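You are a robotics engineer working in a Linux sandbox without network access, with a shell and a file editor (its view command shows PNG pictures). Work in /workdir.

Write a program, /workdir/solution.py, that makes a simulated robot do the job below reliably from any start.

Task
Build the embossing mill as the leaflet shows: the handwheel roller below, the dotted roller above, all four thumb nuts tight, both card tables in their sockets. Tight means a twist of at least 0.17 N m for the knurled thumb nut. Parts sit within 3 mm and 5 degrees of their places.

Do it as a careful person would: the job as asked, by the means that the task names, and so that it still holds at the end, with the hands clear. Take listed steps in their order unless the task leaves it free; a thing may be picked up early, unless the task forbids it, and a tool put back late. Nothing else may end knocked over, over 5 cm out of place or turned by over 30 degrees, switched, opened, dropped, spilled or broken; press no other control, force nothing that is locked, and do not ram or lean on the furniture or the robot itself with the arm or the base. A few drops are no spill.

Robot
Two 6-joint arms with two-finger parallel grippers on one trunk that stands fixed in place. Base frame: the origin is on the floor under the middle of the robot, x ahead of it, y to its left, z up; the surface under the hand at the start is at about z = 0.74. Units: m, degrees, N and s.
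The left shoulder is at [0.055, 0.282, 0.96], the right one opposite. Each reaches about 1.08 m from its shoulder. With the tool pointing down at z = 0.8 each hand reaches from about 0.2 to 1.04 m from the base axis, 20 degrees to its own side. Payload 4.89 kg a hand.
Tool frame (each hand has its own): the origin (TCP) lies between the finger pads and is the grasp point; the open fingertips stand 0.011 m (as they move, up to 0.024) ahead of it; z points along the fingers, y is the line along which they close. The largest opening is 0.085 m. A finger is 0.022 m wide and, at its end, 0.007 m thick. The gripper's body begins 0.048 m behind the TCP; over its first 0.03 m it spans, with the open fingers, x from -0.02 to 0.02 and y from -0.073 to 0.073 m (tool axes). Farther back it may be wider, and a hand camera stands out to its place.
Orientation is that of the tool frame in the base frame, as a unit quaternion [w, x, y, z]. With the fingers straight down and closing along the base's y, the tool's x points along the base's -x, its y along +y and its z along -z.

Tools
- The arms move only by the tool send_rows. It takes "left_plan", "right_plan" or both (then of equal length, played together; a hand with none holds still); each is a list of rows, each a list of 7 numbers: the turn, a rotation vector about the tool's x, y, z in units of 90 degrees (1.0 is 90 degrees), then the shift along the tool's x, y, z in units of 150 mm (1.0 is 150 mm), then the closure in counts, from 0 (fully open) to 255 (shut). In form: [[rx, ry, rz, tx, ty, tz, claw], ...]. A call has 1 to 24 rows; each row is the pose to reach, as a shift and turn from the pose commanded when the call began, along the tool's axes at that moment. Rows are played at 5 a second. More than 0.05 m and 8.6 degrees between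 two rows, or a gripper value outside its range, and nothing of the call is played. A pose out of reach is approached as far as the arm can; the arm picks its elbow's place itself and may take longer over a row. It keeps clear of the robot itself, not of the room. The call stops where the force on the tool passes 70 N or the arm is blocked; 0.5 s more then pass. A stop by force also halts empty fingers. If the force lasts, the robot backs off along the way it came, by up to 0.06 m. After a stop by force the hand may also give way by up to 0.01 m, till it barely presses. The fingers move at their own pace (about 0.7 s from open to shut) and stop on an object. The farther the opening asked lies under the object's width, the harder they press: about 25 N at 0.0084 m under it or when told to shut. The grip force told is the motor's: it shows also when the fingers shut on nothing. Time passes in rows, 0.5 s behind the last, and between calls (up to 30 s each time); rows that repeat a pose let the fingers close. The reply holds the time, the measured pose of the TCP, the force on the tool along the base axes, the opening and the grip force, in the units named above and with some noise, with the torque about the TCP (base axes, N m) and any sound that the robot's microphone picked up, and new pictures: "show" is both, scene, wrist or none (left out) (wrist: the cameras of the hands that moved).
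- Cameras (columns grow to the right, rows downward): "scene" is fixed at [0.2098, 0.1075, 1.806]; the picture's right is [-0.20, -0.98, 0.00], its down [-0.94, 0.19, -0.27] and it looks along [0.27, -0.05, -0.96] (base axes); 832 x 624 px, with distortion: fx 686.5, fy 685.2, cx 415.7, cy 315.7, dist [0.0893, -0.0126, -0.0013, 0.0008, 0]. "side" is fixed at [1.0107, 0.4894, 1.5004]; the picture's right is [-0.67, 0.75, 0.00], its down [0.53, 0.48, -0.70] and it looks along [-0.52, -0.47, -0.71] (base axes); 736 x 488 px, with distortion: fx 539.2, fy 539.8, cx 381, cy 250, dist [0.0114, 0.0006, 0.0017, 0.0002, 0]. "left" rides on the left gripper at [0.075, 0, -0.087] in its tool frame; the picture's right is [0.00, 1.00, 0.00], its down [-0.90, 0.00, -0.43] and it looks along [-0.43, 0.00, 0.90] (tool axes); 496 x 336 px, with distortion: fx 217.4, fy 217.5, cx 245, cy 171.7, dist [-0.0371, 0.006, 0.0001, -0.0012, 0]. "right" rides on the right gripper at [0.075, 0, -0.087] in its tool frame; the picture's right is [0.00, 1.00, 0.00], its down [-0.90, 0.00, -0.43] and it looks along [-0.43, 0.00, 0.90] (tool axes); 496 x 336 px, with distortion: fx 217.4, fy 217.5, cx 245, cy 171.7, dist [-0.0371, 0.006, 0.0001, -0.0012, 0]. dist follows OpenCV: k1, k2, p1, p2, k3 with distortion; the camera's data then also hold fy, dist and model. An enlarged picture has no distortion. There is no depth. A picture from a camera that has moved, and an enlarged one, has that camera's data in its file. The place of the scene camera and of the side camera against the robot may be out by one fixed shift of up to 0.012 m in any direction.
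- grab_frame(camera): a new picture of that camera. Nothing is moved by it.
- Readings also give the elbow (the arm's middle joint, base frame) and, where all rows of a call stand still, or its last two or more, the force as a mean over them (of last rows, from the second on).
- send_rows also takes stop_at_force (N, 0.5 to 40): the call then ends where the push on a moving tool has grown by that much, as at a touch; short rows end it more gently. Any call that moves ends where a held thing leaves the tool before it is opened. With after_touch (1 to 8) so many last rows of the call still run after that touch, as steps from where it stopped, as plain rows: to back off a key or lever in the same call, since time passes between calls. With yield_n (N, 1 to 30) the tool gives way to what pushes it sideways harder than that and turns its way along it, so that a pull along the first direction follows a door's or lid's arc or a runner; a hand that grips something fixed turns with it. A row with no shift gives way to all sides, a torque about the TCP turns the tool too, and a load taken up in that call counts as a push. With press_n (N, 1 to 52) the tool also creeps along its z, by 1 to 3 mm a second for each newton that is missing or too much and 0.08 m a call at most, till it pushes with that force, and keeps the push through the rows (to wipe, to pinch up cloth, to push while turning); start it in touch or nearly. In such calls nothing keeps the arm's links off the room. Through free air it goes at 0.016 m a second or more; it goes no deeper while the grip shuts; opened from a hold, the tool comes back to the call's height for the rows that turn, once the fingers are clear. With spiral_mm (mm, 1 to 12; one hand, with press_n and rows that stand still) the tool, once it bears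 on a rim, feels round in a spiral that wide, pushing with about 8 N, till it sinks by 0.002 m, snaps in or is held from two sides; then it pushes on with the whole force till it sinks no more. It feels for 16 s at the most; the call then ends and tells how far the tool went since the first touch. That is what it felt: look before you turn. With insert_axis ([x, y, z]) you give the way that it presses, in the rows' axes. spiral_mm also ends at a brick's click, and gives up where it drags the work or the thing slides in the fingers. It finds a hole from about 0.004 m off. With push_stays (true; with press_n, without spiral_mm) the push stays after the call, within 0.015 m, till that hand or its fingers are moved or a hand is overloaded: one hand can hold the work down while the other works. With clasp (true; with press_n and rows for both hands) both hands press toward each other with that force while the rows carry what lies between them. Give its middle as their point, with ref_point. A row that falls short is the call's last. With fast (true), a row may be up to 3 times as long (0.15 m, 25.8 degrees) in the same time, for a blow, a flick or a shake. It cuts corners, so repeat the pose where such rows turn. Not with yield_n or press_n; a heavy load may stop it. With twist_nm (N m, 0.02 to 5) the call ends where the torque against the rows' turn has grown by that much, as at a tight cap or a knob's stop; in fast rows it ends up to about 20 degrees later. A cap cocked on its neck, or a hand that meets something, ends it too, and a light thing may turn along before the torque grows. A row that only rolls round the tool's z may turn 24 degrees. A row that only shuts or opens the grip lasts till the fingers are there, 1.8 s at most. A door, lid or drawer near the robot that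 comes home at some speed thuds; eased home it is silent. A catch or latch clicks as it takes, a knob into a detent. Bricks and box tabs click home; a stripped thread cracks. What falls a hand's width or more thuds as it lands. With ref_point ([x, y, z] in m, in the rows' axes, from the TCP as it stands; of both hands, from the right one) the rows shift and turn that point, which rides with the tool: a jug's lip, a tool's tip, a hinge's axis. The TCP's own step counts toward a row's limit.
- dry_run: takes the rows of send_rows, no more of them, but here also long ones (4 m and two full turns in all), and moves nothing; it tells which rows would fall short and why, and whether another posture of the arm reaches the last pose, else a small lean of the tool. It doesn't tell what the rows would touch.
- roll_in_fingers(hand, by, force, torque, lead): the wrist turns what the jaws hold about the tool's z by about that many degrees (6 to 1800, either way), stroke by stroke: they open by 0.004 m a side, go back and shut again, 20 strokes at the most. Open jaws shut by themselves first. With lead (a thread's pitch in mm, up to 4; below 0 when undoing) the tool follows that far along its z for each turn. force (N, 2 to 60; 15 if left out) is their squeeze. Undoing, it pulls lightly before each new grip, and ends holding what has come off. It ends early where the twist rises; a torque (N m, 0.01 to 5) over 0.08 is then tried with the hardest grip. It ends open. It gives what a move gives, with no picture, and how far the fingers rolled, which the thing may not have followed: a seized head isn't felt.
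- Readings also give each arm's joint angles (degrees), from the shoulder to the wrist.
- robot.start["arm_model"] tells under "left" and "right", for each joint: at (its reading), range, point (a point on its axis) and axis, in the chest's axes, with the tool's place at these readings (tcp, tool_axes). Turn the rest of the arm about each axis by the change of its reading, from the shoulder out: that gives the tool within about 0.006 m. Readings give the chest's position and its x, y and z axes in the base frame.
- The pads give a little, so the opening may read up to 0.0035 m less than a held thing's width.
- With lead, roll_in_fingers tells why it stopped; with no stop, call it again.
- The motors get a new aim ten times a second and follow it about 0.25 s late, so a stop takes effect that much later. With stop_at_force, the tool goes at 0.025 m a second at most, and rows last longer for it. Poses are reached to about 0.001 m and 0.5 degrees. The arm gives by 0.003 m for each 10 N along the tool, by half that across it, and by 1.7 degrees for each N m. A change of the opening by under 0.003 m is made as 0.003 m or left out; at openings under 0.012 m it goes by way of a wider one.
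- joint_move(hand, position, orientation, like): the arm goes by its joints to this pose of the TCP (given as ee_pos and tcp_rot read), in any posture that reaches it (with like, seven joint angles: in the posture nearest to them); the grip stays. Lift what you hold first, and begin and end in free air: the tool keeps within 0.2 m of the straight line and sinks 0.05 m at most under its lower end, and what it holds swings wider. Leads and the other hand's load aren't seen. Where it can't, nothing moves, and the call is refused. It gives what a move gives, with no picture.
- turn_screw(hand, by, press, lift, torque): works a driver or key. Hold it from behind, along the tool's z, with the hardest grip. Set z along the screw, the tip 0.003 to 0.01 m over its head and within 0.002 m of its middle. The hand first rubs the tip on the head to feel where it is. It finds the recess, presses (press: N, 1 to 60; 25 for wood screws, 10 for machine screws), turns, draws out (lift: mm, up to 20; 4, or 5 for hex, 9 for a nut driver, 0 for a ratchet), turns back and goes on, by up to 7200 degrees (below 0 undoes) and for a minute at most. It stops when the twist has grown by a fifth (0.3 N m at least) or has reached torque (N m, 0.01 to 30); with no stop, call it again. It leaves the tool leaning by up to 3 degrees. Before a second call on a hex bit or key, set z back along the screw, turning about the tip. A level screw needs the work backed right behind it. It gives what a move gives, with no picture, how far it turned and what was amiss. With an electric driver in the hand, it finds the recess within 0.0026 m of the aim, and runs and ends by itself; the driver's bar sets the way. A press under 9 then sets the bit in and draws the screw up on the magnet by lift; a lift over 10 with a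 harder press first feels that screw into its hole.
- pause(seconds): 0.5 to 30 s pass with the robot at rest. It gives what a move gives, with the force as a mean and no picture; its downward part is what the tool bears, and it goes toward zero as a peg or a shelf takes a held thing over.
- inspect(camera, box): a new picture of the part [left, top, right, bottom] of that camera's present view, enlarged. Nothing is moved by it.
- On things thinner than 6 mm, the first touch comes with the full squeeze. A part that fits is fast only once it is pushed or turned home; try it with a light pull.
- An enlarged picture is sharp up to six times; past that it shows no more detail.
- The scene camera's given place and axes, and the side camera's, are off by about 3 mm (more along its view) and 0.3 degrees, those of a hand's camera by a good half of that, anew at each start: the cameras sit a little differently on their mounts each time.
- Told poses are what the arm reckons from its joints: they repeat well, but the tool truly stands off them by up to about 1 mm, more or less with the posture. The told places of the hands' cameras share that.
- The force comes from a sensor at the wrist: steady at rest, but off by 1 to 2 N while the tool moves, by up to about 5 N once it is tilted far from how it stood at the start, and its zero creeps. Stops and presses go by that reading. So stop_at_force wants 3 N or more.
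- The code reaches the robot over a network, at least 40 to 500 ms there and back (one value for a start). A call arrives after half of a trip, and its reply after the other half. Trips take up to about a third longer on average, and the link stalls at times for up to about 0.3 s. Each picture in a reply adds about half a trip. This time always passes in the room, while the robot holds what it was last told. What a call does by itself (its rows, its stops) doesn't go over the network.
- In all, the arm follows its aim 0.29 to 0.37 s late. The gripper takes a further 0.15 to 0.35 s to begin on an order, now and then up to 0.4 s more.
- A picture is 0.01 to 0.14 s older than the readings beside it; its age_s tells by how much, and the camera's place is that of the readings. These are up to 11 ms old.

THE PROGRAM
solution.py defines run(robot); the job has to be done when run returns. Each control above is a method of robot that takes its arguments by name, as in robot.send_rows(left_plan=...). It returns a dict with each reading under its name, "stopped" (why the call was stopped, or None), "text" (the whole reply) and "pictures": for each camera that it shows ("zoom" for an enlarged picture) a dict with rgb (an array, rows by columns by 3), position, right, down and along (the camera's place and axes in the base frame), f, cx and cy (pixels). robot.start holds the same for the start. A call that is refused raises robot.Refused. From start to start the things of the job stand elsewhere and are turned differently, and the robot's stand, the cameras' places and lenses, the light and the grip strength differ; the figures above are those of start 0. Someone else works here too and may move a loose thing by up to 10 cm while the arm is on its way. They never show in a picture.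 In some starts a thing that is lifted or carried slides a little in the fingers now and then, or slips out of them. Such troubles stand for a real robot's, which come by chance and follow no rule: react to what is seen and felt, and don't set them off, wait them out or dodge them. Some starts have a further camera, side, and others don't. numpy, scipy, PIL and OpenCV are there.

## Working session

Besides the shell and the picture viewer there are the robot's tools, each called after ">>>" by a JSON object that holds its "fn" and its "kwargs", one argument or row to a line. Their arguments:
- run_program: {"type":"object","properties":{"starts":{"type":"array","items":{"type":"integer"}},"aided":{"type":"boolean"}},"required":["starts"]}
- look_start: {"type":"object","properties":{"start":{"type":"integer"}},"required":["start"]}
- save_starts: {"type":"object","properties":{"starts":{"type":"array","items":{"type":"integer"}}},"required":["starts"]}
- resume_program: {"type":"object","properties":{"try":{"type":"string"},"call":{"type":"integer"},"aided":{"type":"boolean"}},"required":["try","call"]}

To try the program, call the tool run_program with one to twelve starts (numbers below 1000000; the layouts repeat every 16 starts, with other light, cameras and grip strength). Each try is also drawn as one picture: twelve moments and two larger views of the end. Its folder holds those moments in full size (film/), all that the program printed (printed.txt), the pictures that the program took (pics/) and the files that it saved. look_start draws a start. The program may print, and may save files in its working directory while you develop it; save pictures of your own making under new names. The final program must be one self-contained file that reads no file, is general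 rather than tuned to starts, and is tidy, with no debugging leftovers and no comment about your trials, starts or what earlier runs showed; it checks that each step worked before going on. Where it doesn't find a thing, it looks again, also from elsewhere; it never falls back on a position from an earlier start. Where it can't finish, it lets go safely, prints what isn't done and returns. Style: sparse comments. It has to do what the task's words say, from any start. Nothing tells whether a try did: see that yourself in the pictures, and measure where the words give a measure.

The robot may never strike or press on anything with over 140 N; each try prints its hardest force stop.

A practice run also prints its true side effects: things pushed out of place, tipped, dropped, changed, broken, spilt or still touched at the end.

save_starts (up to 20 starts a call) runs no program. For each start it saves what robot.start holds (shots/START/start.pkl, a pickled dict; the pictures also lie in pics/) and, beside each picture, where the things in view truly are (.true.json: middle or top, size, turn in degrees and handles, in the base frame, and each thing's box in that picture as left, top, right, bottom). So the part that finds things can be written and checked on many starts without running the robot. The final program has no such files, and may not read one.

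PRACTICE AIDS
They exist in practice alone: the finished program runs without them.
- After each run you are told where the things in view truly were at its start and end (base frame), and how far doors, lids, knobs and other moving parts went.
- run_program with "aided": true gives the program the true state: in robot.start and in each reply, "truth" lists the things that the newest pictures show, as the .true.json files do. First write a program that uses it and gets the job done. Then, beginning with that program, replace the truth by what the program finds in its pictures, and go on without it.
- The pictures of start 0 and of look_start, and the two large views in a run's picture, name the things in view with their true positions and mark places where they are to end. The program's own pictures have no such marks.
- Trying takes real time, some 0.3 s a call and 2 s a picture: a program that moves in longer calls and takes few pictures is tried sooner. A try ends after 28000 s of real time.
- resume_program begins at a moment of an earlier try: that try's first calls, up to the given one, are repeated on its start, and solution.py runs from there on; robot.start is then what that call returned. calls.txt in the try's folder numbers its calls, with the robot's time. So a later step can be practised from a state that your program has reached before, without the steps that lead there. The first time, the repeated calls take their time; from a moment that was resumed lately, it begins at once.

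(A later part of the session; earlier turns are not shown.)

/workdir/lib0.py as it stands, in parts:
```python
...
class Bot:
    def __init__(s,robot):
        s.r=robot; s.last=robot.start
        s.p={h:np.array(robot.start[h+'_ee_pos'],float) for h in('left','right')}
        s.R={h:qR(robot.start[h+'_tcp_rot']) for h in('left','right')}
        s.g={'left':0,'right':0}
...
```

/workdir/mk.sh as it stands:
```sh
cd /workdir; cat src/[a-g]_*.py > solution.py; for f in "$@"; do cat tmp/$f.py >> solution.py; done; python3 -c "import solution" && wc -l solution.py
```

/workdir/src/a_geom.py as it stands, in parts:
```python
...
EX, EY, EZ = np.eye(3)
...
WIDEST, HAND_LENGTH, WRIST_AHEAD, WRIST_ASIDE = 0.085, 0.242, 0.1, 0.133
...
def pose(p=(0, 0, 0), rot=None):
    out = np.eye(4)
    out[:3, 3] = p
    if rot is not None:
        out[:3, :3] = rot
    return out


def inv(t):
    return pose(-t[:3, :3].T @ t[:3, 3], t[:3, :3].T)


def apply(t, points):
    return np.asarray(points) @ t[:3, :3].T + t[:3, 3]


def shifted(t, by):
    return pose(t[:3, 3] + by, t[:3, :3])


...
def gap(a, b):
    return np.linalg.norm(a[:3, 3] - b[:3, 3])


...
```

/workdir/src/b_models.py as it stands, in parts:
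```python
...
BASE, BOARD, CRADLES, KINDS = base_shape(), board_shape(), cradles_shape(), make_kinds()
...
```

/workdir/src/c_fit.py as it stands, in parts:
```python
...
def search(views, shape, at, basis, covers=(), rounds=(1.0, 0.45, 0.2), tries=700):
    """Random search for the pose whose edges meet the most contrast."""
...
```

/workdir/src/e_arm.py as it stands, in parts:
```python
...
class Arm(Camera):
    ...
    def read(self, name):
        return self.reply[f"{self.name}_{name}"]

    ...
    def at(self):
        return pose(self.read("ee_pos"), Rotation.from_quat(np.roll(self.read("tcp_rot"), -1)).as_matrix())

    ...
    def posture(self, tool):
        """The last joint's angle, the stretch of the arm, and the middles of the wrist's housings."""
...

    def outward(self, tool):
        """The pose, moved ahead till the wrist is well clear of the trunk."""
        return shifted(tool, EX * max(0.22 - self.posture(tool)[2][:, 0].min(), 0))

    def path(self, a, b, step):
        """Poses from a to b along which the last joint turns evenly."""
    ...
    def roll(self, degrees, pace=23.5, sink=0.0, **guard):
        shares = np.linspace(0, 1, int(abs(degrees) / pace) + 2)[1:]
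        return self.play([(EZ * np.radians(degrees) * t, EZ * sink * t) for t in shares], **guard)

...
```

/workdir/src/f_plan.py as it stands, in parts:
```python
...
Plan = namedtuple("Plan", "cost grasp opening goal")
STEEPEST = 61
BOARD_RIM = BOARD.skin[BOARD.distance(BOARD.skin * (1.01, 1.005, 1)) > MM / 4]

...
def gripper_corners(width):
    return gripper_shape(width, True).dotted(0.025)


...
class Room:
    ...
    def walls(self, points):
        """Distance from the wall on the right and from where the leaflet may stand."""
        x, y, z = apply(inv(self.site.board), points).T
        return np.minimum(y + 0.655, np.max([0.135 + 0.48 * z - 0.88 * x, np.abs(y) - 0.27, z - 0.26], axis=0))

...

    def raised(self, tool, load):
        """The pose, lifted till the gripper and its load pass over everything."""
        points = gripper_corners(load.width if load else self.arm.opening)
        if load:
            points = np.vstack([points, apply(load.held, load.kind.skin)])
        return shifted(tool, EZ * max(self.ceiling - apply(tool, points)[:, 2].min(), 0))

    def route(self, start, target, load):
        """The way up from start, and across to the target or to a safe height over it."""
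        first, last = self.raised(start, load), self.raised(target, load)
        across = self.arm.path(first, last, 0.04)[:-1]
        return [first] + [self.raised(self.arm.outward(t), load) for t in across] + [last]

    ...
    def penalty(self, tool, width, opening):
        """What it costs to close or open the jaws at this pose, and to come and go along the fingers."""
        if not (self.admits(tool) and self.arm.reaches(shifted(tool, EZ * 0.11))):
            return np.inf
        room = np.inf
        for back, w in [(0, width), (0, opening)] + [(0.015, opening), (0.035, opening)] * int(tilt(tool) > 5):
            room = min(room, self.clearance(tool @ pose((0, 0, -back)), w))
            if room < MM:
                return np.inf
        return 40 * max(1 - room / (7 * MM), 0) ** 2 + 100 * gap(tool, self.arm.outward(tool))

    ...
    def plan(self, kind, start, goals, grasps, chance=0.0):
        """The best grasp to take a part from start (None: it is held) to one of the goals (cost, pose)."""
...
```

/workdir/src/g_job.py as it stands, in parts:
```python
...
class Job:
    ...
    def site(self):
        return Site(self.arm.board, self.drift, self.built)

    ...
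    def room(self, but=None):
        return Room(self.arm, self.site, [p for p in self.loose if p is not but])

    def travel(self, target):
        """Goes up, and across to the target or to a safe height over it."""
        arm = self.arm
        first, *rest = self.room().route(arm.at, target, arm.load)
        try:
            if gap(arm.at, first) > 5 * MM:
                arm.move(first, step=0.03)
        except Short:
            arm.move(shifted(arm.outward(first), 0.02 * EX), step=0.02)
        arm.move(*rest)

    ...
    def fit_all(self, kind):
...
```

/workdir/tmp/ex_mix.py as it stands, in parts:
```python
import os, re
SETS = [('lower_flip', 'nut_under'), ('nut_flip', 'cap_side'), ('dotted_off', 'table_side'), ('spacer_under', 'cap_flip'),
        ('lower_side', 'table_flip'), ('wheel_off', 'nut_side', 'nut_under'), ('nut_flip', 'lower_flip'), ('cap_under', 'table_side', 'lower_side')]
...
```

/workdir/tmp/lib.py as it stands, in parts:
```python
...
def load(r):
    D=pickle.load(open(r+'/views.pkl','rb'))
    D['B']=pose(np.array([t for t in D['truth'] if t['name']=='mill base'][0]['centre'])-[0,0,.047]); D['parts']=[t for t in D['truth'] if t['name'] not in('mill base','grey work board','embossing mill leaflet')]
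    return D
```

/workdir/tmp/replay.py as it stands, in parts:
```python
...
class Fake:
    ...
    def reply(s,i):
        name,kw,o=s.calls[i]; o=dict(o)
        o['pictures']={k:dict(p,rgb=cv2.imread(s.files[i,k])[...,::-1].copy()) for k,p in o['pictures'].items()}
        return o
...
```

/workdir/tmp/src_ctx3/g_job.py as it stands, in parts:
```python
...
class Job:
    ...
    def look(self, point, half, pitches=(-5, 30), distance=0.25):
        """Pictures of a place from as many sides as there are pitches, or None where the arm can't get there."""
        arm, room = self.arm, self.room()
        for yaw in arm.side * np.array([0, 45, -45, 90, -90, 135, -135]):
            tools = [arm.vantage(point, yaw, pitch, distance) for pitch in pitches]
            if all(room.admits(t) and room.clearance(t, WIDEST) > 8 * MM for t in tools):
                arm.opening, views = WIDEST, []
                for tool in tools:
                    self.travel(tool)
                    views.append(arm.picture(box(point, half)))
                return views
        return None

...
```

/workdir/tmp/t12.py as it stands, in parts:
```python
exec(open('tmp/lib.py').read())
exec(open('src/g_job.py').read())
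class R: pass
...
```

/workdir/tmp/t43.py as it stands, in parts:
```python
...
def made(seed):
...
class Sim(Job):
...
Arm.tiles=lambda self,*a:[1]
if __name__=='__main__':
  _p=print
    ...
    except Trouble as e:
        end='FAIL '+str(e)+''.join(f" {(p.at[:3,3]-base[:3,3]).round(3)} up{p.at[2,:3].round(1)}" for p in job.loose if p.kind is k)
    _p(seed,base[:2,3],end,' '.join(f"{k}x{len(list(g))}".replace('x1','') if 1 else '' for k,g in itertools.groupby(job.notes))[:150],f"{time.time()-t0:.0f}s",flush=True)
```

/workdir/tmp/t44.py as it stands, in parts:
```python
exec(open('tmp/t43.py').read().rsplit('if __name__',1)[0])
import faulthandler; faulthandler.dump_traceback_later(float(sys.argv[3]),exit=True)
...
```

```bash
cd /workdir && for r in 020_start231 021_start247; do echo == $r; grep -B6 -A26 "TROUBLE pick the fingers missed" runs/$r/log.txt | grep -E "pick|nut|TROUBLE|send . 1 " | cut -c1-150; done; for r in 244 246 247; do echo == $r; grep -A200 MIXED runs/021_start$r/log.txt | grep -E "^ +[0-9]+ +[0-9]+ +<thumb" | head -4 | cut -c1-120; grep -A30 "TROUBLE fit_one no thumb" runs/021_start$r/log.txt | grep -E "<thumb" | head -3| cut -c1-120; done
```

```text
== 020_start231
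 403    703   pick <thumb nut [-143.6  252.8    8. ] z[ 0.1 -0.1 57.3] h90.0 s0.53> <cost 0 w22/38 at[-0.   0.  20.9] tilt0 goal [-28.6  69.6  92.5] z
 406    709      fit pick s0.71 d[ 0.5 -0.3 -0.8] a0.0
 408    713    - send l 1  [-142.8  253.1   28.2] z[ -0.2   0.1 -57.3] h90.0 w12.0 g0 [ 0.8  0.4 -1.5] 
 408    713    TROUBLE pick the fingers missed the thumb nut
 408    713   TROUBLE fit_one the fingers missed the thumb nut
 408    713  search thumb nut 1
 408    713   search_mill thumb nut
 416    720      identified <thumb nut [ -5.6 -90.5  64.8] z[  4.7  52.1 -23.3] h-95.3 s0.11>
== 021_start247
 585   1083   pick <thumb nut [  40.6 -125.     7.2] z[ 3.1  0.2 57.2] h5.0 s0.60> <cost 2 w22/38 at[ 0.   0.  22.4] tilt0 goal [ 27.9 -70.2  92.5] z[
 588   1091      fit pick s0.65 d[0.1 0.4 0.2] a0.0
 590   1095    - send r 1  [  42.3 -124.6   30.2] z[ -2.8  -0.3 -57.2] h65.0 w11.2 g0 [0.2 0.2 0.2] 
 590   1095    TROUBLE pick the fingers missed the thumb nut
 590   1095   TROUBLE fit_one the fingers missed the thumb nut
 590   1095  search thumb nut 2
 590   1095   search_mill thumb nut
 598   1101      identified <thumb nut [-43.5  89.5  47.5] z[ -0.    0.  -57.3] h-44.7 s0.10>
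 635   1151       <thumb nut [   7.5 -169.7    6.7] z[ 3.9  0.4 57.2] h90.0 s0.56>
== 244
 190    334      <thumb nut [  99.6 -286.9    6.4] z[ 1.4 -6.8 56.9] h90.1 s0.56>
 190    334      <thumb nut [-114.4 -111.8    6.9] z[-7.1  0.4 56.9] h90.0 s0.56>
 190    334      <thumb nut [-105.5   86.4    6.8] z[ 4.4  2.  57.1] h90.0 s0.51>
 190    334      <thumb nut [-201.7  312.7   11. ] z[ 1.9 57.1 -4.2] h87.6 s0.39>
 631   1209      identified <thumb nut [-47.5 -86.5  34.6] z[-30.6  26.5  40.5] h139.3 s0.10>
 643   1228       <thumb nut [-105.1   87.2    6.7] z[ 2.9  3.6 57.1] h90.1 s0.48>
 643   1228       <thumb nut [115.4 347.    0.3] z[16.7  1.  54.8] h90.5 s0.37>
== 246
 140    249      <thumb nut [ 116.2 -276.5    0.4] z[-3.   2.6 57.2] h89.9 s0.59>
 140    249      <thumb nut [95.5 39.1  6.8] z[-4.8  0.3 57.1] h90.2 s0.58>
 140    249      <thumb nut [-221.7  -77.4    6.4] z[ 2.1  7.2 56.8] h90.2 s0.53>
 140    249      <thumb nut [-120.5    0.4    7.2] z[-14.8   0.6  55.4] h89.8 s0.49>
 672   1261      identified <thumb nut [ -4.2 -89.4  64.1] z[-7.2 56.8 -0.1] h-100.5 s0.14>
 684   1281       <thumb nut [-120.4    0.1    7.1] z[-14.8  -1.4  55.3] h89.6 s0.48>
 684   1281   examine <thumb nut [-120.4    0.1    7.1] z[-14.8  -1.4  55.3] h89.6 s0.48>
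== 247
 116    185      <thumb nut [-143.6  256.8    6.5] z[ 0.4  0.  57.3] h90.1 s0.55>
 116    185      <thumb nut [106.7 372.7   5.9] z[ 4.4  1.9 57.1] h90.1 s0.53>
 116    185      <thumb nut [  40.  -126.1    6.7] z[ 5.  -0.9 57.1] h89.9 s0.48>
 116    185      <thumb nut [-101.4   55.1    6.8] z[ 4.3  3.8 57. ] h90.2 s0.47>
 567   1046      identified <thumb nut [ -5.  -91.4  64.5] z[  5.5  52.4 -22.5] h-96.1 s0.13>
 579   1064       <thumb nut [  40.4 -126.3    6.7] z[ 3.6 -0.8 57.2] h89.9 s0.54>
 579   1064   examine <thumb nut [  40.5 -127.9    6.6] z[ 3.6 -0.8 57.2] h89.8 s0.54>
```

```bash
cd /workdir && python3 - <<'E'
def edit(p,*pairs):
    s=open(p).read()
    for a,b in pairs:
        assert s.count(a)==1,(p,s.count(a),a)
        s=s.replace(a,b)
    open(p,'w').write(s)
edit('src/e_arm.py',('''    def outward(self, tool):
        """The pose, moved ahead till the wrist is well clear of the trunk."""
        return shifted(tool, EX * max(0.22 - self.posture(tool)[2][:, 0].min(), 0))

''',''))
edit('src/f_plan.py',
("STEEPEST = 61\n","STEEPEST, WALL = 61, -0.64\n"),
("np.minimum(y + 0.655, ","np.minimum(y - WALL, "),
('''    def raised(self, tool, load):''','''    def eased(self, tool):
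        """The pose, moved till the wrist is well clear of the trunk and of the wall."""
        wrist = self.arm.posture(tool)[2]
        beside = apply(inv(self.site.board), wrist)[:, 1].min() - WALL
        return shifted(tool, (max(0.22 - wrist[:, 0].min(), 0), max(0.1 - beside, 0), 0))

    def raised(self, tool, load):'''),
("self.raised(self.arm.outward(t), load)","self.raised(self.eased(t), load)"),
("gap(tool, self.arm.outward(tool))","gap(tool, self.eased(tool))"))
edit('src/g_job.py',
('''        arm = self.arm
        first, *rest = self.room().route(arm.at, target, arm.load)
''','''        arm, room = self.arm, self.room()
        first, *rest = room.route(arm.at, target, arm.load)
'''),
("shifted(arm.outward(first), 0.02 * EX)","shifted(room.eased(first), 0.02 * EX)"))
E
grep -n outward src/*.py
cat > tmp/t49.py <<'E'
"""planning on made-up layouts, following the routes: least room to the wall and the leaflet"""
exec(open('tmp/t43.py').read().rsplit('if __name__',1)[0])
class Sim2(Sim):
    def put(self,t):
        q=Rotation.from_matrix(t[:3,:3]).as_quat(); a=self.arm; a.reply=dict(a.reply); a.reply[a.name+'_ee_pos']=t[:3,3]; a.reply[a.name+'_tcp_rot']=np.roll(q,1)
    def travel(self,t):
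        a=self.arm; room=self.room(); way=[a.at]
        for s in room.route(a.at,t,a.load): way+=a.path(way[-1],s,.04)
        for p in way[1:]:
            W=a.posture(p)[2]-a.board[:3,3]; G=apply(p,gripper_corners(WIDEST))-a.board[:3,3]
            leaf=lambda P:np.max([0.135+0.48*P[:,2]-0.88*P[:,0],np.abs(P[:,1])-0.27,P[:,2]-0.26],axis=0).min()
            self.least=np.minimum(self.least,[W[:,1].min()+.655,G[:,1].min()+.655,leaf(G),leaf(W),W[1:,2].min()])
        self.put(t)
    park=Job.park
    def pick(self,part,plan):
        self.travel(part.at@plan.grasp.at@pose((0,0,-.045))); self.put(part.at@plan.grasp.at); Sim.pick(self,part,plan)
    def insert(self,goal):
        self.travel(self.site.base@goal@inv(self.arm.load.held)); self.arm.load=None; self.put(self.arm.at@pose((0,0,-.035)))
_p=print; np.set_printoptions(precision=3,suppress=True)
for seed in range(int(sys.argv[1]),int(sys.argv[2])):
    base,parts=made(seed); job=Sim2(R); job.notes=[]; job.loose=list(parts); t0=time.time(); job.least=np.ones(5)
    for a in job.arms: a.board=base
    print=lambda *a:job.notes.append(a[0][:30])
    try:
        for k in KINDS: job.fit_all(k)
        end='ok'
    except Trouble as e:
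        end='FAIL '+str(e)+''.join(f" {(p.at[:3,3]-base[:3,3]).round(3)} up{p.at[2,:3].round(1)}" for p in job.loose if p.kind is k)
    _p(seed,base[:2,3],end,job.least,' '.join(f"{k}x{len(list(g))}".replace('x1','') for k,g in itertools.groupby(job.notes))[:150],f"{time.time()-t0:.0f}s",flush=True)
E
export OMP_NUM_THREADS=1 OPENBLAS_NUM_THREADS=1; (nohup timeout 2300 python3 tmp/t49.py 100 160 > tmp/o1.txt 2>&1 &) ; (nohup timeout 2300 python3 tmp/t49.py 300 360 > tmp/o2.txt 2>&1 &); sleep 540; cat tmp/o1.txt tmp/o2.txt | cut -c1-160 | head -40
```

```text
100 [0.632 0.04 ] ok [0.126 0.19  0.029 0.119 0.173] lay:lower lay:beari 26s
101 [0.682 0.04 ] ok [0.15  0.199 0.042 0.108 0.185] lay:lower lay:beari 31s
102 [0.482 0.04 ] ok [0.15  0.199 0.051 0.125 0.197] lay:lowerx2 35s
103 [0.532 0.04 ] ok [0.119 0.162 0.027 0.084 0.258]  31s
104 [0.632 0.04 ] ok [0.142 0.199 0.043 0.123 0.155] lay:thumb 39s
105 [0.582 0.09 ] ok [0.106 0.161 0.037 0.116 0.257]  29s
106 [ 0.732 -0.01 ] ok [0.116 0.173 0.029 0.119 0.22 ]  32s
107 [0.582 0.04 ] ok [0.119 0.151 0.028 0.101 0.163] lay:lower lay:beari 26s
108 [0.682 0.04 ] ok [0.15  0.2   0.038 0.098 0.215]  23s
109 [0.582 0.04 ] ok [0.107 0.125 0.039 0.107 0.296]  17s
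110 [0.682 0.04 ] ok [0.15  0.2   0.024 0.093 0.182] lay:thumb 45s
111 [0.482 0.04 ] ok [0.109 0.2   0.053 0.114 0.228]  16s
112 [0.482 0.04 ] ok [0.111 0.182 0.039 0.125 0.252]  35s
113 [ 0.482 -0.01 ] ok [0.127 0.126 0.03  0.113 0.278]  26s
114 [ 0.582 -0.01 ] ok [0.15  0.182 0.085 0.148 0.29 ]  16s
115 [0.582 0.04 ] ok [0.114 0.161 0.036 0.111 0.226] lay:beari 57s
116 [0.482 0.04 ] ok [0.113 0.119 0.03  0.103 0.249]  30s
300 [0.582 0.04 ] ok [0.123 0.197 0.031 0.104 0.254]  43s
301 [0.532 0.04 ] ok [0.106 0.152 0.024 0.1   0.271]  26s
302 [0.582 0.04 ] ok [0.126 0.199 0.021 0.096 0.296]  32s
303 [0.482 0.04 ] ok [0.121 0.153 0.04  0.113 0.257]  24s
304 [0.582 0.04 ] ok [0.118 0.166 0.047 0.12  0.286]  22s
305 [0.582 0.04 ] ok [0.112 0.135 0.03  0.103 0.152] lay:beari lay:thumb 32s
306 [0.482 0.04 ] ok [0.123 0.171 0.028 0.116 0.278]  19s
307 [0.582 0.04 ] ok [0.15  0.2   0.03  0.101 0.206] lay:beari 25s
308 [0.582 0.04 ] ok [0.112 0.154 0.037 0.109 0.182]  31s
309 [ 0.482 -0.01 ] ok [0.118 0.163 0.042 0.115 0.194] lay:thumbx2 53s
310 [0.582 0.09 ] ok [0.105 0.155 0.046 0.121 0.176] lay:lower 21s
311 [0.482 0.04 ] ok [0.094 0.102 0.045 0.111 0.228]  42s
312 [0.582 0.04 ] ok [0.098 0.097 0.045 0.115 0.206] lay:lower 17s
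313 [0.582 0.04 ] ok [0.118 0.187 0.029 0.077 0.164] lay:lower lay:thumbx2 43s
314 [0.682 0.04 ] ok [0.11  0.167 0.038 0.132 0.249]  21s
315 [0.632 0.04 ] ok [0.15  0.2   0.04  0.113 0.189]  18s
316 [ 0.732 -0.01 ] ok [0.107 0.179 0.043 0.127 0.199] lay:beari lay:thumb 37s
```

```bash
cd /workdir && sleep 575; cat tmp/o1.txt tmp/o2.txt | wc -l
```

```text
79
```

```bash
cd /workdir && sleep 575; cat tmp/o1.txt tmp/o2.txt | wc -l
```

```text
120
```

```bash
cd /workdir && for i in $(seq 56); do pgrep -f t49.py >/dev/null || break; sleep 10; done; cat tmp/o1.txt tmp/o2.txt | wc -l; cat tmp/o1.txt tmp/o2.txt | grep -E "FAIL| T|nolook|x[3-9]|[0-9]{3}s|Error" | cut -c1-220 | head -30; python3 - <<'E'
import re,numpy as np
v=np.array([re.search(r'(?:ok|FAIL.*) \[([-\d. ]+)\]',l).group(1).split() for f in ('o1','o2') for l in open(f'/workdir/tmp/{f}.txt') if ' ok ' in l],float); print(np.sort(v,0)[:3])
E
```

```text
120
350 [0.682 0.04 ] ok [0.135 0.2   0.041 0.125 0.268] nolook lay:card  46s
[[0.074 0.097 0.021 0.077 0.152]
 [0.083 0.101 0.022 0.081 0.155]
 [0.089 0.102 0.023 0.083 0.158]]
```

```bash
cd /workdir && cat tmp/o1.txt tmp/o2.txt | grep -E "ok \[0.0[0-8]" | cut -c1-120; python3 - <<'E'
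p='tmp/ex_mix.py'; s=open(p).read()
a=s.index('SETS = ['); b=s.index('NAMES')
s=s[:a]+"""SETS = [('table_flip', 'nut_side'), ('nut_flip', 'cap_side'), ('nut_side', 'nut_side', 'lower_side'), ('cap_side', 'dotted_off', 'wheel_off'),
        ('nut_flip', 'lower_under'), ('table_side', 'table_side', 'spacer_side'), ('lower_side', 'cap_flip'), ('nut_under', 'nut_flip')]
"""+s[b:]
open(p,'w').write(s)
E
./mk.sh dev ex_mix
```

```text
119 [0.682 0.04 ] ok [0.089 0.165 0.051 0.126 0.242]  23s
140 [0.582 0.04 ] ok [0.074 0.16  0.026 0.098 0.204] lay:bearix2 35s
331 [0.532 0.04 ] ok [0.083 0.121 0.041 0.158 0.163] lay:beari 24s
1910 solution.py
```

>>> {"fn": "run_program", "kwargs": {
  "starts": [248,241,250,251,252,253,254,255]
}}

```text
start 248: the program ran to its end; ended at 1495 s after 750 calls; force stops 0; side effects: none; picture: runs/022_start248/film.png
truly, at the start (base frame, m): lower bearing block middle [0.332, 0.101, 0.759], turned 1.0 degrees; lower bearing block middle [0.488, -0.351, 0.75], turned -91.0 degrees; spacer block middle [0.528, 0.401, 0.762], turned 17.0 degrees; spacer block middle [0.618, -0.109, 0.762], turned -174.0 degrees; bearing cap middle [0.652, 0.357, 0.754], turned 139.0 degrees; bearing cap middle [0.459, -0.246, 0.757], turned -166.0 degrees; handwheel roller middle [0.329, -0.134, 0.767], turned -77.0 degrees; dotted roller middle [0.387, 0.155, 0.775], turned -90.0 degrees; card table middle [0.505, 0.282, 0.772], turned 107.0 degrees; card table middle [0.604, -0.282, 0.772], turned 104.0 degrees; knurled thumb nut middle [0.441, 0.184, 0.755], turned -46.0 degrees; knurled thumb nut middle [0.337, 0.202, 0.755], turned 129.0 degrees; knurled thumb nut middle [0.413, 0.044, 0.755], turned -39.0 degrees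; knurled thumb nut middle [0.542, -0.215, 0.755], turned -81.0 degrees; embossing mill leaflet middle [0.789, -0.037, 0.873], turned -88.0 degrees; mill base middle [0.532, 0.04, 0.796], turned -90.0 degrees
truly, at the end (base frame, m): lower bearing block middle [0.531, 0.111, 0.776], turned 90.0 degrees; lower bearing block middle [0.531, -0.03, 0.776], turned -90.0 degrees; spacer block middle [0.531, 0.11, 0.8], turned 90.0 degrees; spacer block middle [0.532, -0.029, 0.8], turned -90.0 degrees; bearing cap middle [0.53, 0.111, 0.821], turned -90.0 degrees; bearing cap middle [0.532, -0.029, 0.821], turned 90.0 degrees; handwheel roller middle [0.531, 0.024, 0.786], turned -90.0 degrees; dotted roller middle [0.531, 0.041, 0.812], turned -90.0 degrees; card table middle [0.574, 0.04, 0.79], turned 91.0 degrees; card table middle [0.49, 0.04, 0.79], turned 90.0 degrees; knurled thumb nut middle [0.503, 0.11, 0.835], turned -63.0 degrees; knurled thumb nut middle [0.56, -0.03, 0.835], turned 89.0 degrees; knurled thumb nut middle [0.559, 0.11, 0.835], turned -60.0 degrees; knurled thumb nut middle [0.504, -0.03, 0.835], turned -95.0 degrees; embossing mill leaflet middle [0.789, -0.037, 0.873], turned -88.0 degrees
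not mixed table_flip no way
not mixed nut_side the thumb nut has moved
the card table isn't where it seemed to be; trying again
stopped in row 5 (left hand): the held thing left the tool; the commanded pose is now the measured one; trying again
all parts are fitted and the nuts are tight
clock 1494.6 calls 750

start 241: the program ran to its end; ended at 1657 s after 809 calls; force stops 0; side effects: none; picture: runs/022_start241/film.png
truly, at the start (base frame, m): lower bearing block middle [0.284, 0.044, 0.759], turned 83.0 degrees; lower bearing block middle [0.452, -0.215, 0.759], turned -90.0 degrees; spacer block middle [0.452, 0.185, 0.762], turned -90.0 degrees; spacer block middle [0.446, -0.083, 0.762], turned -74.0 degrees; bearing cap middle [0.521, 0.241, 0.757], turned 124.0 degrees; bearing cap middle [0.484, -0.175, 0.757], turned 80.0 degrees; handwheel roller middle [0.337, -0.091, 0.775], turned -90.0 degrees; dotted roller middle [0.337, 0.155, 0.775], turned -90.0 degrees; card table middle [0.557, 0.383, 0.772], turned -11.0 degrees; card table middle [0.527, -0.296, 0.772], turned 36.0 degrees; knurled thumb nut middle [0.381, 0.203, 0.755], turned -108.0 degrees; knurled thumb nut middle [0.369, 0.352, 0.755], turned -37.0 degrees; knurled thumb nut middle [0.393, -0.256, 0.755], turned 88.0 degrees; knurled thumb nut middle [0.325, -0.249, 0.755], turned 9.0 degrees; embossing mill leaflet middle [0.729, 0.014, 0.873], turned -85.0 degrees; mill base middle [0.482, 0.04, 0.796], turned -90.0 degrees
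truly, at the end (base frame, m): lower bearing block middle [0.481, 0.111, 0.776], turned 90.0 degrees; lower bearing block middle [0.481, -0.029, 0.776], turned -90.0 degrees; spacer block middle [0.482, 0.11, 0.8], turned -90.0 degrees; spacer block middle [0.482, -0.029, 0.8], turned -91.0 degrees; bearing cap middle [0.482, 0.11, 0.821], turned -90.0 degrees; bearing cap middle [0.482, -0.029, 0.821], turned -91.0 degrees; handwheel roller middle [0.481, 0.026, 0.786], turned -90.0 degrees; dotted roller middle [0.482, 0.041, 0.812], turned -90.0 degrees; card table middle [0.44, 0.04, 0.79], turned -90.0 degrees; card table middle [0.524, 0.041, 0.79], turned 90.0 degrees; knurled thumb nut middle [0.454, 0.11, 0.835], turned -118.0 degrees; knurled thumb nut middle [0.51, 0.11, 0.835], turned -49.0 degrees; knurled thumb nut middle [0.454, -0.03, 0.835], turned -108.0 degrees; knurled thumb nut middle [0.51, -0.03, 0.835], turned 3.0 degrees
not mixed nut_flip no way
mixed cap_side [-39.5 259.9  11.4] z[-28.8 -49.5   0.1] h139.9
no thumb nut is to be seen; trying again
all parts are fitted and the nuts are tight
clock 1656.7 calls 809

start 250: the program ran to its end; ended at 1634 s after 699 calls; force stops 0; side effects: none; picture: runs/022_start250/film.png
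truly, at the start (base frame, m): lower bearing block middle [0.252, 0.135, 0.758], turned -135.0 degrees; lower bearing block middle [0.41, -0.21, 0.759], turned -2.0 degrees; spacer block middle [0.351, 0.303, 0.762], turned 68.0 degrees; spacer block middle [0.253, -0.135, 0.762], turned -49.0 degrees; bearing cap middle [0.577, 0.281, 0.757], turned -82.0 degrees; bearing cap middle [0.482, -0.166, 0.757], turned -63.0 degrees; handwheel roller middle [0.337, -0.091, 0.775], turned -90.0 degrees; dotted roller middle [0.337, 0.155, 0.775], turned -90.0 degrees; card table middle [0.564, 0.388, 0.772], turned -18.0 degrees; card table middle [0.526, -0.352, 0.77], turned -52.0 degrees; knurled thumb nut middle [0.444, -0.076, 0.755], turned 97.0 degrees; knurled thumb nut middle [0.406, 0.225, 0.755], turned -92.0 degrees; knurled thumb nut middle [0.343, -0.251, 0.755], turned -57.0 degrees; knurled thumb nut middle [0.382, 0.082, 0.755], turned -98.0 degrees; embossing mill leaflet middle [0.706, -0.021, 0.873], turned -92.0 degrees; mill base middle [0.482, 0.04, 0.796], turned -90.0 degrees
truly, at the end (base frame, m): lower bearing block middle [0.48, 0.111, 0.776], turned -90.0 degrees; lower bearing block middle [0.482, -0.03, 0.776], turned -89.0 degrees; spacer block middle [0.481, 0.111, 0.8], turned -89.0 degrees; spacer block middle [0.482, -0.029, 0.8], turned -90.0 degrees; bearing cap middle [0.481, 0.111, 0.821], turned -90.0 degrees; bearing cap middle [0.482, -0.03, 0.821], turned -90.0 degrees; handwheel roller middle [0.481, 0.024, 0.786], turned -89.0 degrees; dotted roller middle [0.481, 0.041, 0.812], turned 90.0 degrees; card table middle [0.524, 0.041, 0.79], turned -89.0 degrees; card table middle [0.44, 0.041, 0.79], turned -89.0 degrees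; knurled thumb nut middle [0.51, -0.029, 0.835], turned 60.0 degrees; knurled thumb nut middle [0.453, 0.11, 0.835], turned -55.0 degrees; knurled thumb nut middle [0.454, -0.03, 0.835], turned -57.0 degrees; knurled thumb nut middle [0.509, 0.111, 0.835], turned -112.0 degrees; embossing mill leaflet middle [0.706, -0.021, 0.873], turned -92.0 degrees
mixed nut_side [-79.1 300.   13.7] z[ 49.7 -28.6   0.3] h177.3
mixed nut_side [ -79.6 -160.3   13.1] z[57.3  0.1  0.1] h-136.2
mixed lower_side [ 40.8 139.2  10.9] z[-28.7  49.6  -0.1] h-14.3
the lower block has moved; trying again
all parts are fitted and the nuts are tight
clock 1633.7 calls 699

start 251: the program ran to its end; ended at 1652 s after 797 calls; force stops 0; side effects: none; picture: runs/022_start251/film.png
truly, at the start (base frame, m): lower bearing block middle [0.452, 0.295, 0.759], turned -90.0 degrees; lower bearing block middle [0.456, -0.324, 0.759], turned -174.0 degrees; spacer block middle [0.554, 0.244, 0.762], turned -135.0 degrees; spacer block middle [0.489, -0.179, 0.762], turned -41.0 degrees; bearing cap middle [0.376, 0.343, 0.757], turned -15.0 degrees; bearing cap middle [0.36, -0.239, 0.757], turned 93.0 degrees; handwheel roller middle [0.337, -0.091, 0.775], turned -90.0 degrees; dotted roller middle [0.337, 0.155, 0.775], turned -90.0 degrees; card table middle [0.512, 0.412, 0.772], turned 116.0 degrees; card table middle [0.604, -0.294, 0.769], turned 147.0 degrees; knurled thumb nut middle [0.469, 0.25, 0.755], turned 39.0 degrees; knurled thumb nut middle [0.281, 0.118, 0.755], turned -129.0 degrees; knurled thumb nut middle [0.325, 0.043, 0.755], turned -2.0 degrees; knurled thumb nut middle [0.265, -0.069, 0.755], turned 176.0 degrees; embossing mill leaflet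 middle [0.728, 0.112, 0.873], turned -87.0 degrees; mill base middle [0.482, 0.04, 0.796], turned -90.0 degrees
truly, at the end (base frame, m): lower bearing block middle [0.482, 0.11, 0.776], turned -90.0 degrees; lower bearing block middle [0.482, -0.03, 0.776], turned -90.0 degrees; spacer block middle [0.481, 0.11, 0.8], turned -90.0 degrees; spacer block middle [0.482, -0.03, 0.8], turned 90.0 degrees; bearing cap middle [0.481, 0.11, 0.821], turned 90.0 degrees; bearing cap middle [0.481, -0.03, 0.821], turned 90.0 degrees; handwheel roller middle [0.482, 0.023, 0.786], turned -90.0 degrees; dotted roller middle [0.482, 0.04, 0.812], turned -90.0 degrees; card table middle [0.524, 0.041, 0.79], turned 90.0 degrees; card table middle [0.44, 0.041, 0.79], turned 90.0 degrees; knurled thumb nut middle [0.454, 0.11, 0.835], turned 33.0 degrees; knurled thumb nut middle [0.51, 0.11, 0.835], turned -142.0 degrees; knurled thumb nut middle [0.51, -0.03, 0.835], turned -16.0 degrees; knurled thumb nut middle [0.454, -0.03, 0.835], turned 149.0 degrees
mixed cap_side [  39.8 -139.7   11. ] z[  0.1 -57.3  -0.3] h54.0
mixed dotted_off [ 19.8 139.7  12.9] z[ 0.1  0.1 57.3] h-29.8
mixed wheel_off [-100.     0.    20.1] z[-0.1 -0.8 57.3] h-89.9
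stopped in row 4 (right hand): the held thing left the tool; the commanded pose is now the measured one; trying again
the fingers missed the lower block; trying again
stopped in row 5 (left hand): the held thing left the tool; the commanded pose is now the measured one; trying again
all parts are fitted and the nuts are tight
clock 1652.0 calls 797

start 252: the program ran to its end; ended at 3141 s after 1289 calls; force stops 0; side effects: em mid0 on the floor; picture: runs/022_start252/film.png
truly, at the start (base frame, m): lower bearing block middle [0.571, 0.205, 0.759], turned -179.0 degrees; lower bearing block middle [0.46, -0.18, 0.759], turned 173.0 degrees; spacer block middle [0.275, -0.017, 0.75], turned 9.0 degrees; spacer block middle [0.515, -0.188, 0.762], turned 26.0 degrees; bearing cap middle [0.502, 0.24, 0.757], turned -90.0 degrees; bearing cap middle [0.436, -0.284, 0.757], turned 104.0 degrees; handwheel roller middle [0.33, 0.199, 0.767], turned 90.0 degrees; dotted roller middle [0.387, 0.155, 0.775], turned -90.0 degrees; card table middle [0.6, 0.353, 0.772], turned -117.0 degrees; card table middle [0.328, -0.154, 0.772], turned -44.0 degrees; knurled thumb nut middle [0.446, 0.336, 0.755], turned -37.0 degrees; knurled thumb nut middle [0.43, 0.23, 0.755], turned 150.0 degrees; knurled thumb nut middle [0.387, -0.041, 0.755], turned 91.0 degrees; knurled thumb nut middle [0.632, -0.234, 0.755], turned -96.0 degrees; embossing mill leaflet middle [0.772, 0.106, 0.873], turned -87.0 degrees; mill base middle [0.532, 0.04, 0.796], turned -90.0 degrees
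truly, at the end (base frame, m): lower bearing block middle [0.532, 0.11, 0.776], turned -90.0 degrees; lower bearing block middle [0.532, -0.03, 0.776], turned 90.0 degrees; spacer block middle [0.342, 0.092, 0.01], turned -158.0 degrees; spacer block middle [0.531, -0.031, 0.8], turned -89.0 degrees; bearing cap middle [0.502, 0.24, 0.757], turned -90.0 degrees; bearing cap middle [0.436, -0.284, 0.757], turned 104.0 degrees; handwheel roller middle [0.532, 0.023, 0.786], turned -90.0 degrees; dotted roller middle [0.387, 0.155, 0.775], turned -90.0 degrees; card table middle [0.6, 0.353, 0.772], turned -117.0 degrees; card table middle [0.328, -0.154, 0.772], turned -44.0 degrees; knurled thumb nut middle [0.446, 0.336, 0.755], turned -37.0 degrees; knurled thumb nut middle [0.43, 0.23, 0.755], turned 150.0 degrees; knurled thumb nut middle [0.387, -0.041, 0.755], turned 91.0 degrees; knurled thumb nut middle [0.632, -0.234, 0.755], turned -96.0 degrees; grey work board middle [0.472, 0.04, 0.759], turned -90.0 degrees; mill base middle [0.532, 0.039, 0.796], turned -90.0 degrees
not mixed nut_flip the left arm fell short
mixed lower_under [   4.2 -112.9   11.2] z[ 0.2  0.1 57.3] h90.2
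stopped in row 5 (right hand): the held thing left the tool; the commanded pose is now the measured one; trying again
the spacer block isn't where it seemed to be; trying again
the spacer block isn't where it seemed to be; trying again
the spacer block isn't where it seemed to be; trying again
the spacer block isn't where it seemed to be; trying again
the spacer block isn't where it seemed to be; trying again
the spacer block isn't where it seemed to be; trying again
the spacer block isn't where it seemed to be; trying again
the spacer block isn't where it seemed to be; trying again
the spacer block isn't where it seemed to be; trying again
the spacer block isn't where it seemed to be; trying again
the spacer block isn't where it seemed to be; trying again
the spacer block isn't where it seemed to be; trying again
the spacer block has moved; trying again
the spacer block isn't where it seemed to be; trying again
the spacer block isn't where it seemed to be; trying again
the spacer block isn't where it seemed to be; trying again
the spacer block isn't where it seemed to be; trying again
the spacer block isn't where it seemed to be; trying again
the spacer block isn't where it seemed to be; trying again
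the spacer block isn't where it seemed to be; trying again
(DEV['rec'])
    ~~~~^^^^^^^^^^^^
  File "solution.py", line 1696, in run
    step()
    ~~~~^^
  File "solution.py", line 1684, in build
    self.fit_all(kind)
    ~~~~~~~~~~~~^^^^^^
  File "solution.py", line 1907, in mixed
    _fit_all(job, kind)
    ~~~~~~~~^^^^^^^^^^^
  File "solution.py", line 1658, in fit_all
    self.search(kind, troubles)
    ~~~~~~~~~~~^^^^^^^^^^^^^^^^
  File "solution.py", line 1838, in _limited
    raise Abort('too many troubles')
<run_path>.Abort: too many troubles

clock 3140.9 calls 1289

start 253: the program ran to its end; ended at 1421 s after 716 calls; force stops 0; side effects: none; picture: runs/022_start253/film.png
truly, at the start (base frame, m): lower bearing block middle [0.782, 0.309, 0.759], turned -100.0 degrees; lower bearing block middle [0.543, -0.249, 0.759], turned -131.0 degrees; spacer block middle [0.55, 0.348, 0.762], turned 178.0 degrees; spacer block middle [0.692, 0.157, 0.762], turned 90.0 degrees; bearing cap middle [0.48, 0.245, 0.757], turned -167.0 degrees; bearing cap middle [0.635, -0.186, 0.757], turned -142.0 degrees; handwheel roller middle [0.537, -0.091, 0.775], turned -90.0 degrees; dotted roller middle [0.537, 0.155, 0.775], turned -90.0 degrees; card table middle [0.77, 0.429, 0.771], turned -102.0 degrees; card table middle [0.61, -0.382, 0.76], turned -31.0 degrees; knurled thumb nut middle [0.779, 0.167, 0.755], turned -73.0 degrees; knurled thumb nut middle [0.659, 0.434, 0.746], turned 117.0 degrees; knurled thumb nut middle [0.778, 0.008, 0.755], turned -93.0 degrees; knurled thumb nut middle [0.446, -0.122, 0.751], turned 93.0 degrees; grey work board middle [0.622, 0.04, 0.759], turned -90.0 degrees; mill base middle [0.682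, 0.04, 0.796], turned -90.0 degrees
truly, at the end (base frame, m): lower bearing block middle [0.681, 0.11, 0.776], turned -90.0 degrees; lower bearing block middle [0.681, -0.031, 0.776], turned -90.0 degrees; spacer block middle [0.681, -0.03, 0.8], turned 90.0 degrees; spacer block middle [0.681, 0.11, 0.8], turned 90.0 degrees; bearing cap middle [0.681, 0.111, 0.821], turned 90.0 degrees; bearing cap middle [0.681, -0.03, 0.821], turned 91.0 degrees; handwheel roller middle [0.681, 0.024, 0.786], turned -90.0 degrees; dotted roller middle [0.681, 0.039, 0.812], turned -90.0 degrees; card table middle [0.639, 0.04, 0.79], turned -90.0 degrees; card table middle [0.723, 0.04, 0.79], turned -90.0 degrees; knurled thumb nut middle [0.654, 0.11, 0.835], turned -80.0 degrees; knurled thumb nut middle [0.71, 0.11, 0.835], turned -174.0 degrees; knurled thumb nut middle [0.709, -0.03, 0.835], turned -112.0 degrees; knurled thumb nut middle [0.653, -0.03, 0.835], turned -32.0 degrees
mixed table_side [-40.3 219.2  25.5] z[49.9 28.2 -0.1] h-60.6
not mixed table_side high <= 0
mixed spacer_side [  0.4 300.4  12.9] z[ 49.5 -28.8  -0. ] h-120.2
no thumb nut is to be seen; trying again
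all parts are fitted and the nuts are tight
clock 1421.3 calls 716

start 254: the program ran to its end; ended at 1351 s after 664 calls; force stops 0; side effects: none; picture: runs/022_start254/film.png
truly, at the start (base frame, m): lower bearing block middle [0.412, 0.274, 0.759], turned 86.0 degrees; lower bearing block middle [0.365, -0.268, 0.759], turned -146.0 degrees; spacer block middle [0.51, 0.201, 0.762], turned -52.0 degrees; spacer block middle [0.429, -0.123, 0.762], turned -46.0 degrees; bearing cap middle [0.463, 0.448, 0.75], turned -149.0 degrees; bearing cap middle [0.338, 0.049, 0.757], turned -88.0 degrees; handwheel roller middle [0.337, -0.091, 0.775], turned -90.0 degrees; dotted roller middle [0.337, 0.155, 0.775], turned -90.0 degrees; card table middle [0.497, 0.365, 0.772], turned 0.0 degrees; card table middle [0.489, -0.261, 0.772], turned 36.0 degrees; knurled thumb nut middle [0.601, 0.362, 0.746], turned -136.0 degrees; knurled thumb nut middle [0.38, 0.352, 0.755], turned -45.0 degrees; knurled thumb nut middle [0.381, 0.135, 0.755], turned -136.0 degrees; knurled thumb nut middle [0.577, -0.126, 0.755], turned -115.0 degrees; embossing mill leaflet middle [0.744, 0.062, 0.873], turned -88.0 degrees; mill base middle [0.482, 0.04, 0.796], turned -90.0 degrees
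truly, at the end (base frame, m): lower bearing block middle [0.482, 0.11, 0.776], turned -90.0 degrees; lower bearing block middle [0.482, -0.03, 0.776], turned -90.0 degrees; spacer block middle [0.482, 0.11, 0.8], turned -90.0 degrees; spacer block middle [0.482, -0.03, 0.8], turned -90.0 degrees; bearing cap middle [0.481, -0.03, 0.821], turned 90.0 degrees; bearing cap middle [0.483, 0.11, 0.821], turned 90.0 degrees; handwheel roller middle [0.482, 0.023, 0.786], turned -90.0 degrees; dotted roller middle [0.482, 0.04, 0.812], turned -90.0 degrees; card table middle [0.44, 0.04, 0.79], turned 90.0 degrees; card table middle [0.524, 0.04, 0.79], turned 90.0 degrees; knurled thumb nut middle [0.454, 0.11, 0.835], turned -135.0 degrees; knurled thumb nut middle [0.51, 0.11, 0.835], turned -52.0 degrees; knurled thumb nut middle [0.51, -0.03, 0.835], turned -139.0 degrees; knurled thumb nut middle [0.454, -0.03, 0.835], turned -112.0 degrees
mixed lower_side [-159.8  280.1   12.1] z[57.3 -0.2 -0.1] h-62.7
not mixed cap_flip no way
all parts are fitted and the nuts are tight
clock 1350.4 calls 664

start 255: the program ran to its end; ended at 1431 s after 692 calls; force stops 0; side effects: none; picture: runs/022_start255/film.png
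truly, at the start (base frame, m): lower bearing block middle [0.523, 0.242, 0.759], turned 69.0 degrees; lower bearing block middle [0.676, -0.339, 0.759], turned 0.0 degrees; spacer block middle [0.428, 0.272, 0.762], turned 90.0 degrees; spacer block middle [0.552, -0.105, 0.762], turned -90.0 degrees; bearing cap middle [0.374, 0.139, 0.757], turned 26.0 degrees; bearing cap middle [0.468, -0.28, 0.757], turned 119.0 degrees; handwheel roller middle [0.437, -0.091, 0.775], turned -90.0 degrees; dotted roller middle [0.437, 0.155, 0.775], turned -90.0 degrees; card table middle [0.624, 0.416, 0.772], turned 125.0 degrees; card table middle [0.557, -0.282, 0.772], turned -79.0 degrees; knurled thumb nut middle [0.602, 0.237, 0.755], turned -144.0 degrees; knurled thumb nut middle [0.619, 0.302, 0.755], turned 12.0 degrees; knurled thumb nut middle [0.505, -0.193, 0.755], turned 58.0 degrees; knurled thumb nut middle [0.422, -0.219, 0.755], turned -177.0 degrees; embossing mill leaflet middle [0.822, 0.088, 0.873], turned -88.0 degrees; mill base middle [0.582, 0.04, 0.796], turned -90.0 degrees
truly, at the end (base frame, m): lower bearing block middle [0.58, 0.11, 0.776], turned 91.0 degrees; lower bearing block middle [0.581, -0.03, 0.776], turned 91.0 degrees; spacer block middle [0.58, 0.11, 0.8], turned -89.0 degrees; spacer block middle [0.581, -0.03, 0.8], turned -89.0 degrees; bearing cap middle [0.58, 0.109, 0.821], turned -89.0 degrees; bearing cap middle [0.582, -0.03, 0.821], turned 91.0 degrees; handwheel roller middle [0.581, 0.024, 0.786], turned -89.0 degrees; dotted roller middle [0.581, 0.04, 0.812], turned -89.0 degrees; card table middle [0.539, 0.039, 0.79], turned 91.0 degrees; card table middle [0.623, 0.04, 0.79], turned -89.0 degrees; knurled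 thumb nut middle [0.61, -0.03, 0.835], turned -150.0 degrees; knurled thumb nut middle [0.551, 0.109, 0.835], turned -5.0 degrees; knurled thumb nut middle [0.554, -0.031, 0.835], turned -15.0 degrees; knurled thumb nut middle [0.607, 0.11, 0.835], turned -24.0 degrees
not mixed nut_under stopped in row 7 (right hand): the held thing left the tool; the commanded pose is now the measured one
mixed nut_flip [-139.4  299.6    9.9] z[ -0.2  -0.1 -57.3] h119.9
all parts are fitted and the nuts are tight
clock 1431.3 calls 692
```

```bash
cd /workdir; grep -B22 -A3 "TROUBLE insert stopped" runs/022_start252/log.txt | cut -c1-200 | tail -24
```

```text
 277    616      fit settled s0.83 d[-0.6 -0.6 -1.7] a1.1
 277    616      fit settled s0.83 d[-0.6 -0.6 -1.7] a1.1
 277    616   = seen_in_place True cpu 0.2
 277    616  fit_one spacer block 0.0000
 277    616   examine <spacer block [-256.4  -58.6    2.7] z[57.1  5.3 -0.6] h66.6 s0.46>
 279    620    - send r 7  [-208.9 -107.9  144.6] z[-11.5  11.6 -54.9] h45.2 w85.3 g0 [ 0.2 -0.7  0.4] 
 281    623    - send r 7  [-275.8  -40.2  159.4] z[ 12.2 -12.4 -54.6] h44.7 w85.3 g0 [ 0.9  0.3 -0.8] 
 282    623      identified <spacer block [-257.1  -56.7    2.2] z[57.1  5.1 -0. ] h-66.7 s0.73>
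 282    623   = examine <spacer block [-257.1  -56.7    2.2] z[57.1  5.1 -0. ] h-66.7 s0.73> cpu 3.4
 282    623   plan spacer block [-257.1  -56.7    2.2] z[57.1  5.1 -0. ] h-66.7 . . 0.0000
 283    623   = plan <cost 39 w78/85 at[ 0.  11.2 11.2] tilt45 goal [-0.  70.4 51. ] z[-0.   0.  57.3] h90.1> cpu 0.8
 283    623   pick <spacer block [-257.1  -56.7    2.2] z[57.1  5.1 -0. ] h-66.7 s0.73> <cost 39 w78/85 at[ 0.  11.2 11.2] tilt45 goal [-0.  70.4 51. ] z[-0.   0.  57.3] h90.1>
 284    632    - send r 18  [-213.8  -52.6  122.6] z[-40.3  -3.5 -40.6] h95.2 w85.3 g0 [ 0.9 -0.6  1.3] 
 285    634    - send r 3  [-214.5  -53.3   45. ] z[-40.6  -3.9 -40.3] h95.2 w85.3 g0 [ 1.2 -0.6  1.6] 
 286    634      fit pick s0.71 d[ 0.4 -0.1  0.3] a0.1
 287    637    - send r 10 {'stop_at_force': 6} [-245.2  -56.2   13.3] z[-40.4  -3.3 -40.5] h94.8 w85.3 g0 [ 1.3 -0.7  1.4] 
 288    638    - send r 1  [-245.1  -56.2   13.4] z[-40.4  -3.3 -40.5] h94.8 w78.0 g29 [ 1.2 -0.9  1.5] 
 289    640    - send r 5 {'stop_at_force': 18} [-245.1  -56.2   28.8] z[-40.4  -3.3 -40.5] h94.8 w78.0 g29 [ 1.6 -0.7  0. ] 
 289    640   insert [ 0. 70. 51.]
 290    642    - send r 5  [-245.5  -55.8  128.5] z[-40.3  -3.3 -40.6] h94.8 w68.4 g0 [ 0.9 -0.6  0.9] stopped in row 5 (right hand): the held thing left the tool; the commanded pose is now the heard:
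 290    642    TROUBLE insert stopped in row 5 (right hand): the held thing left the tool; the commanded pose is now the measured one
 290    642   TROUBLE fit_one stopped in row 5 (right hand): the held thing left the tool; the commanded pose is now the measured one
 290    642  clear_hand
 291    644   - send r 1  [-245.4  -55.8  128.4] z[-40.4  -3.3 -40.5] h94.8 w85.3 g0 [ 1.3 -1.   0.8] 
```

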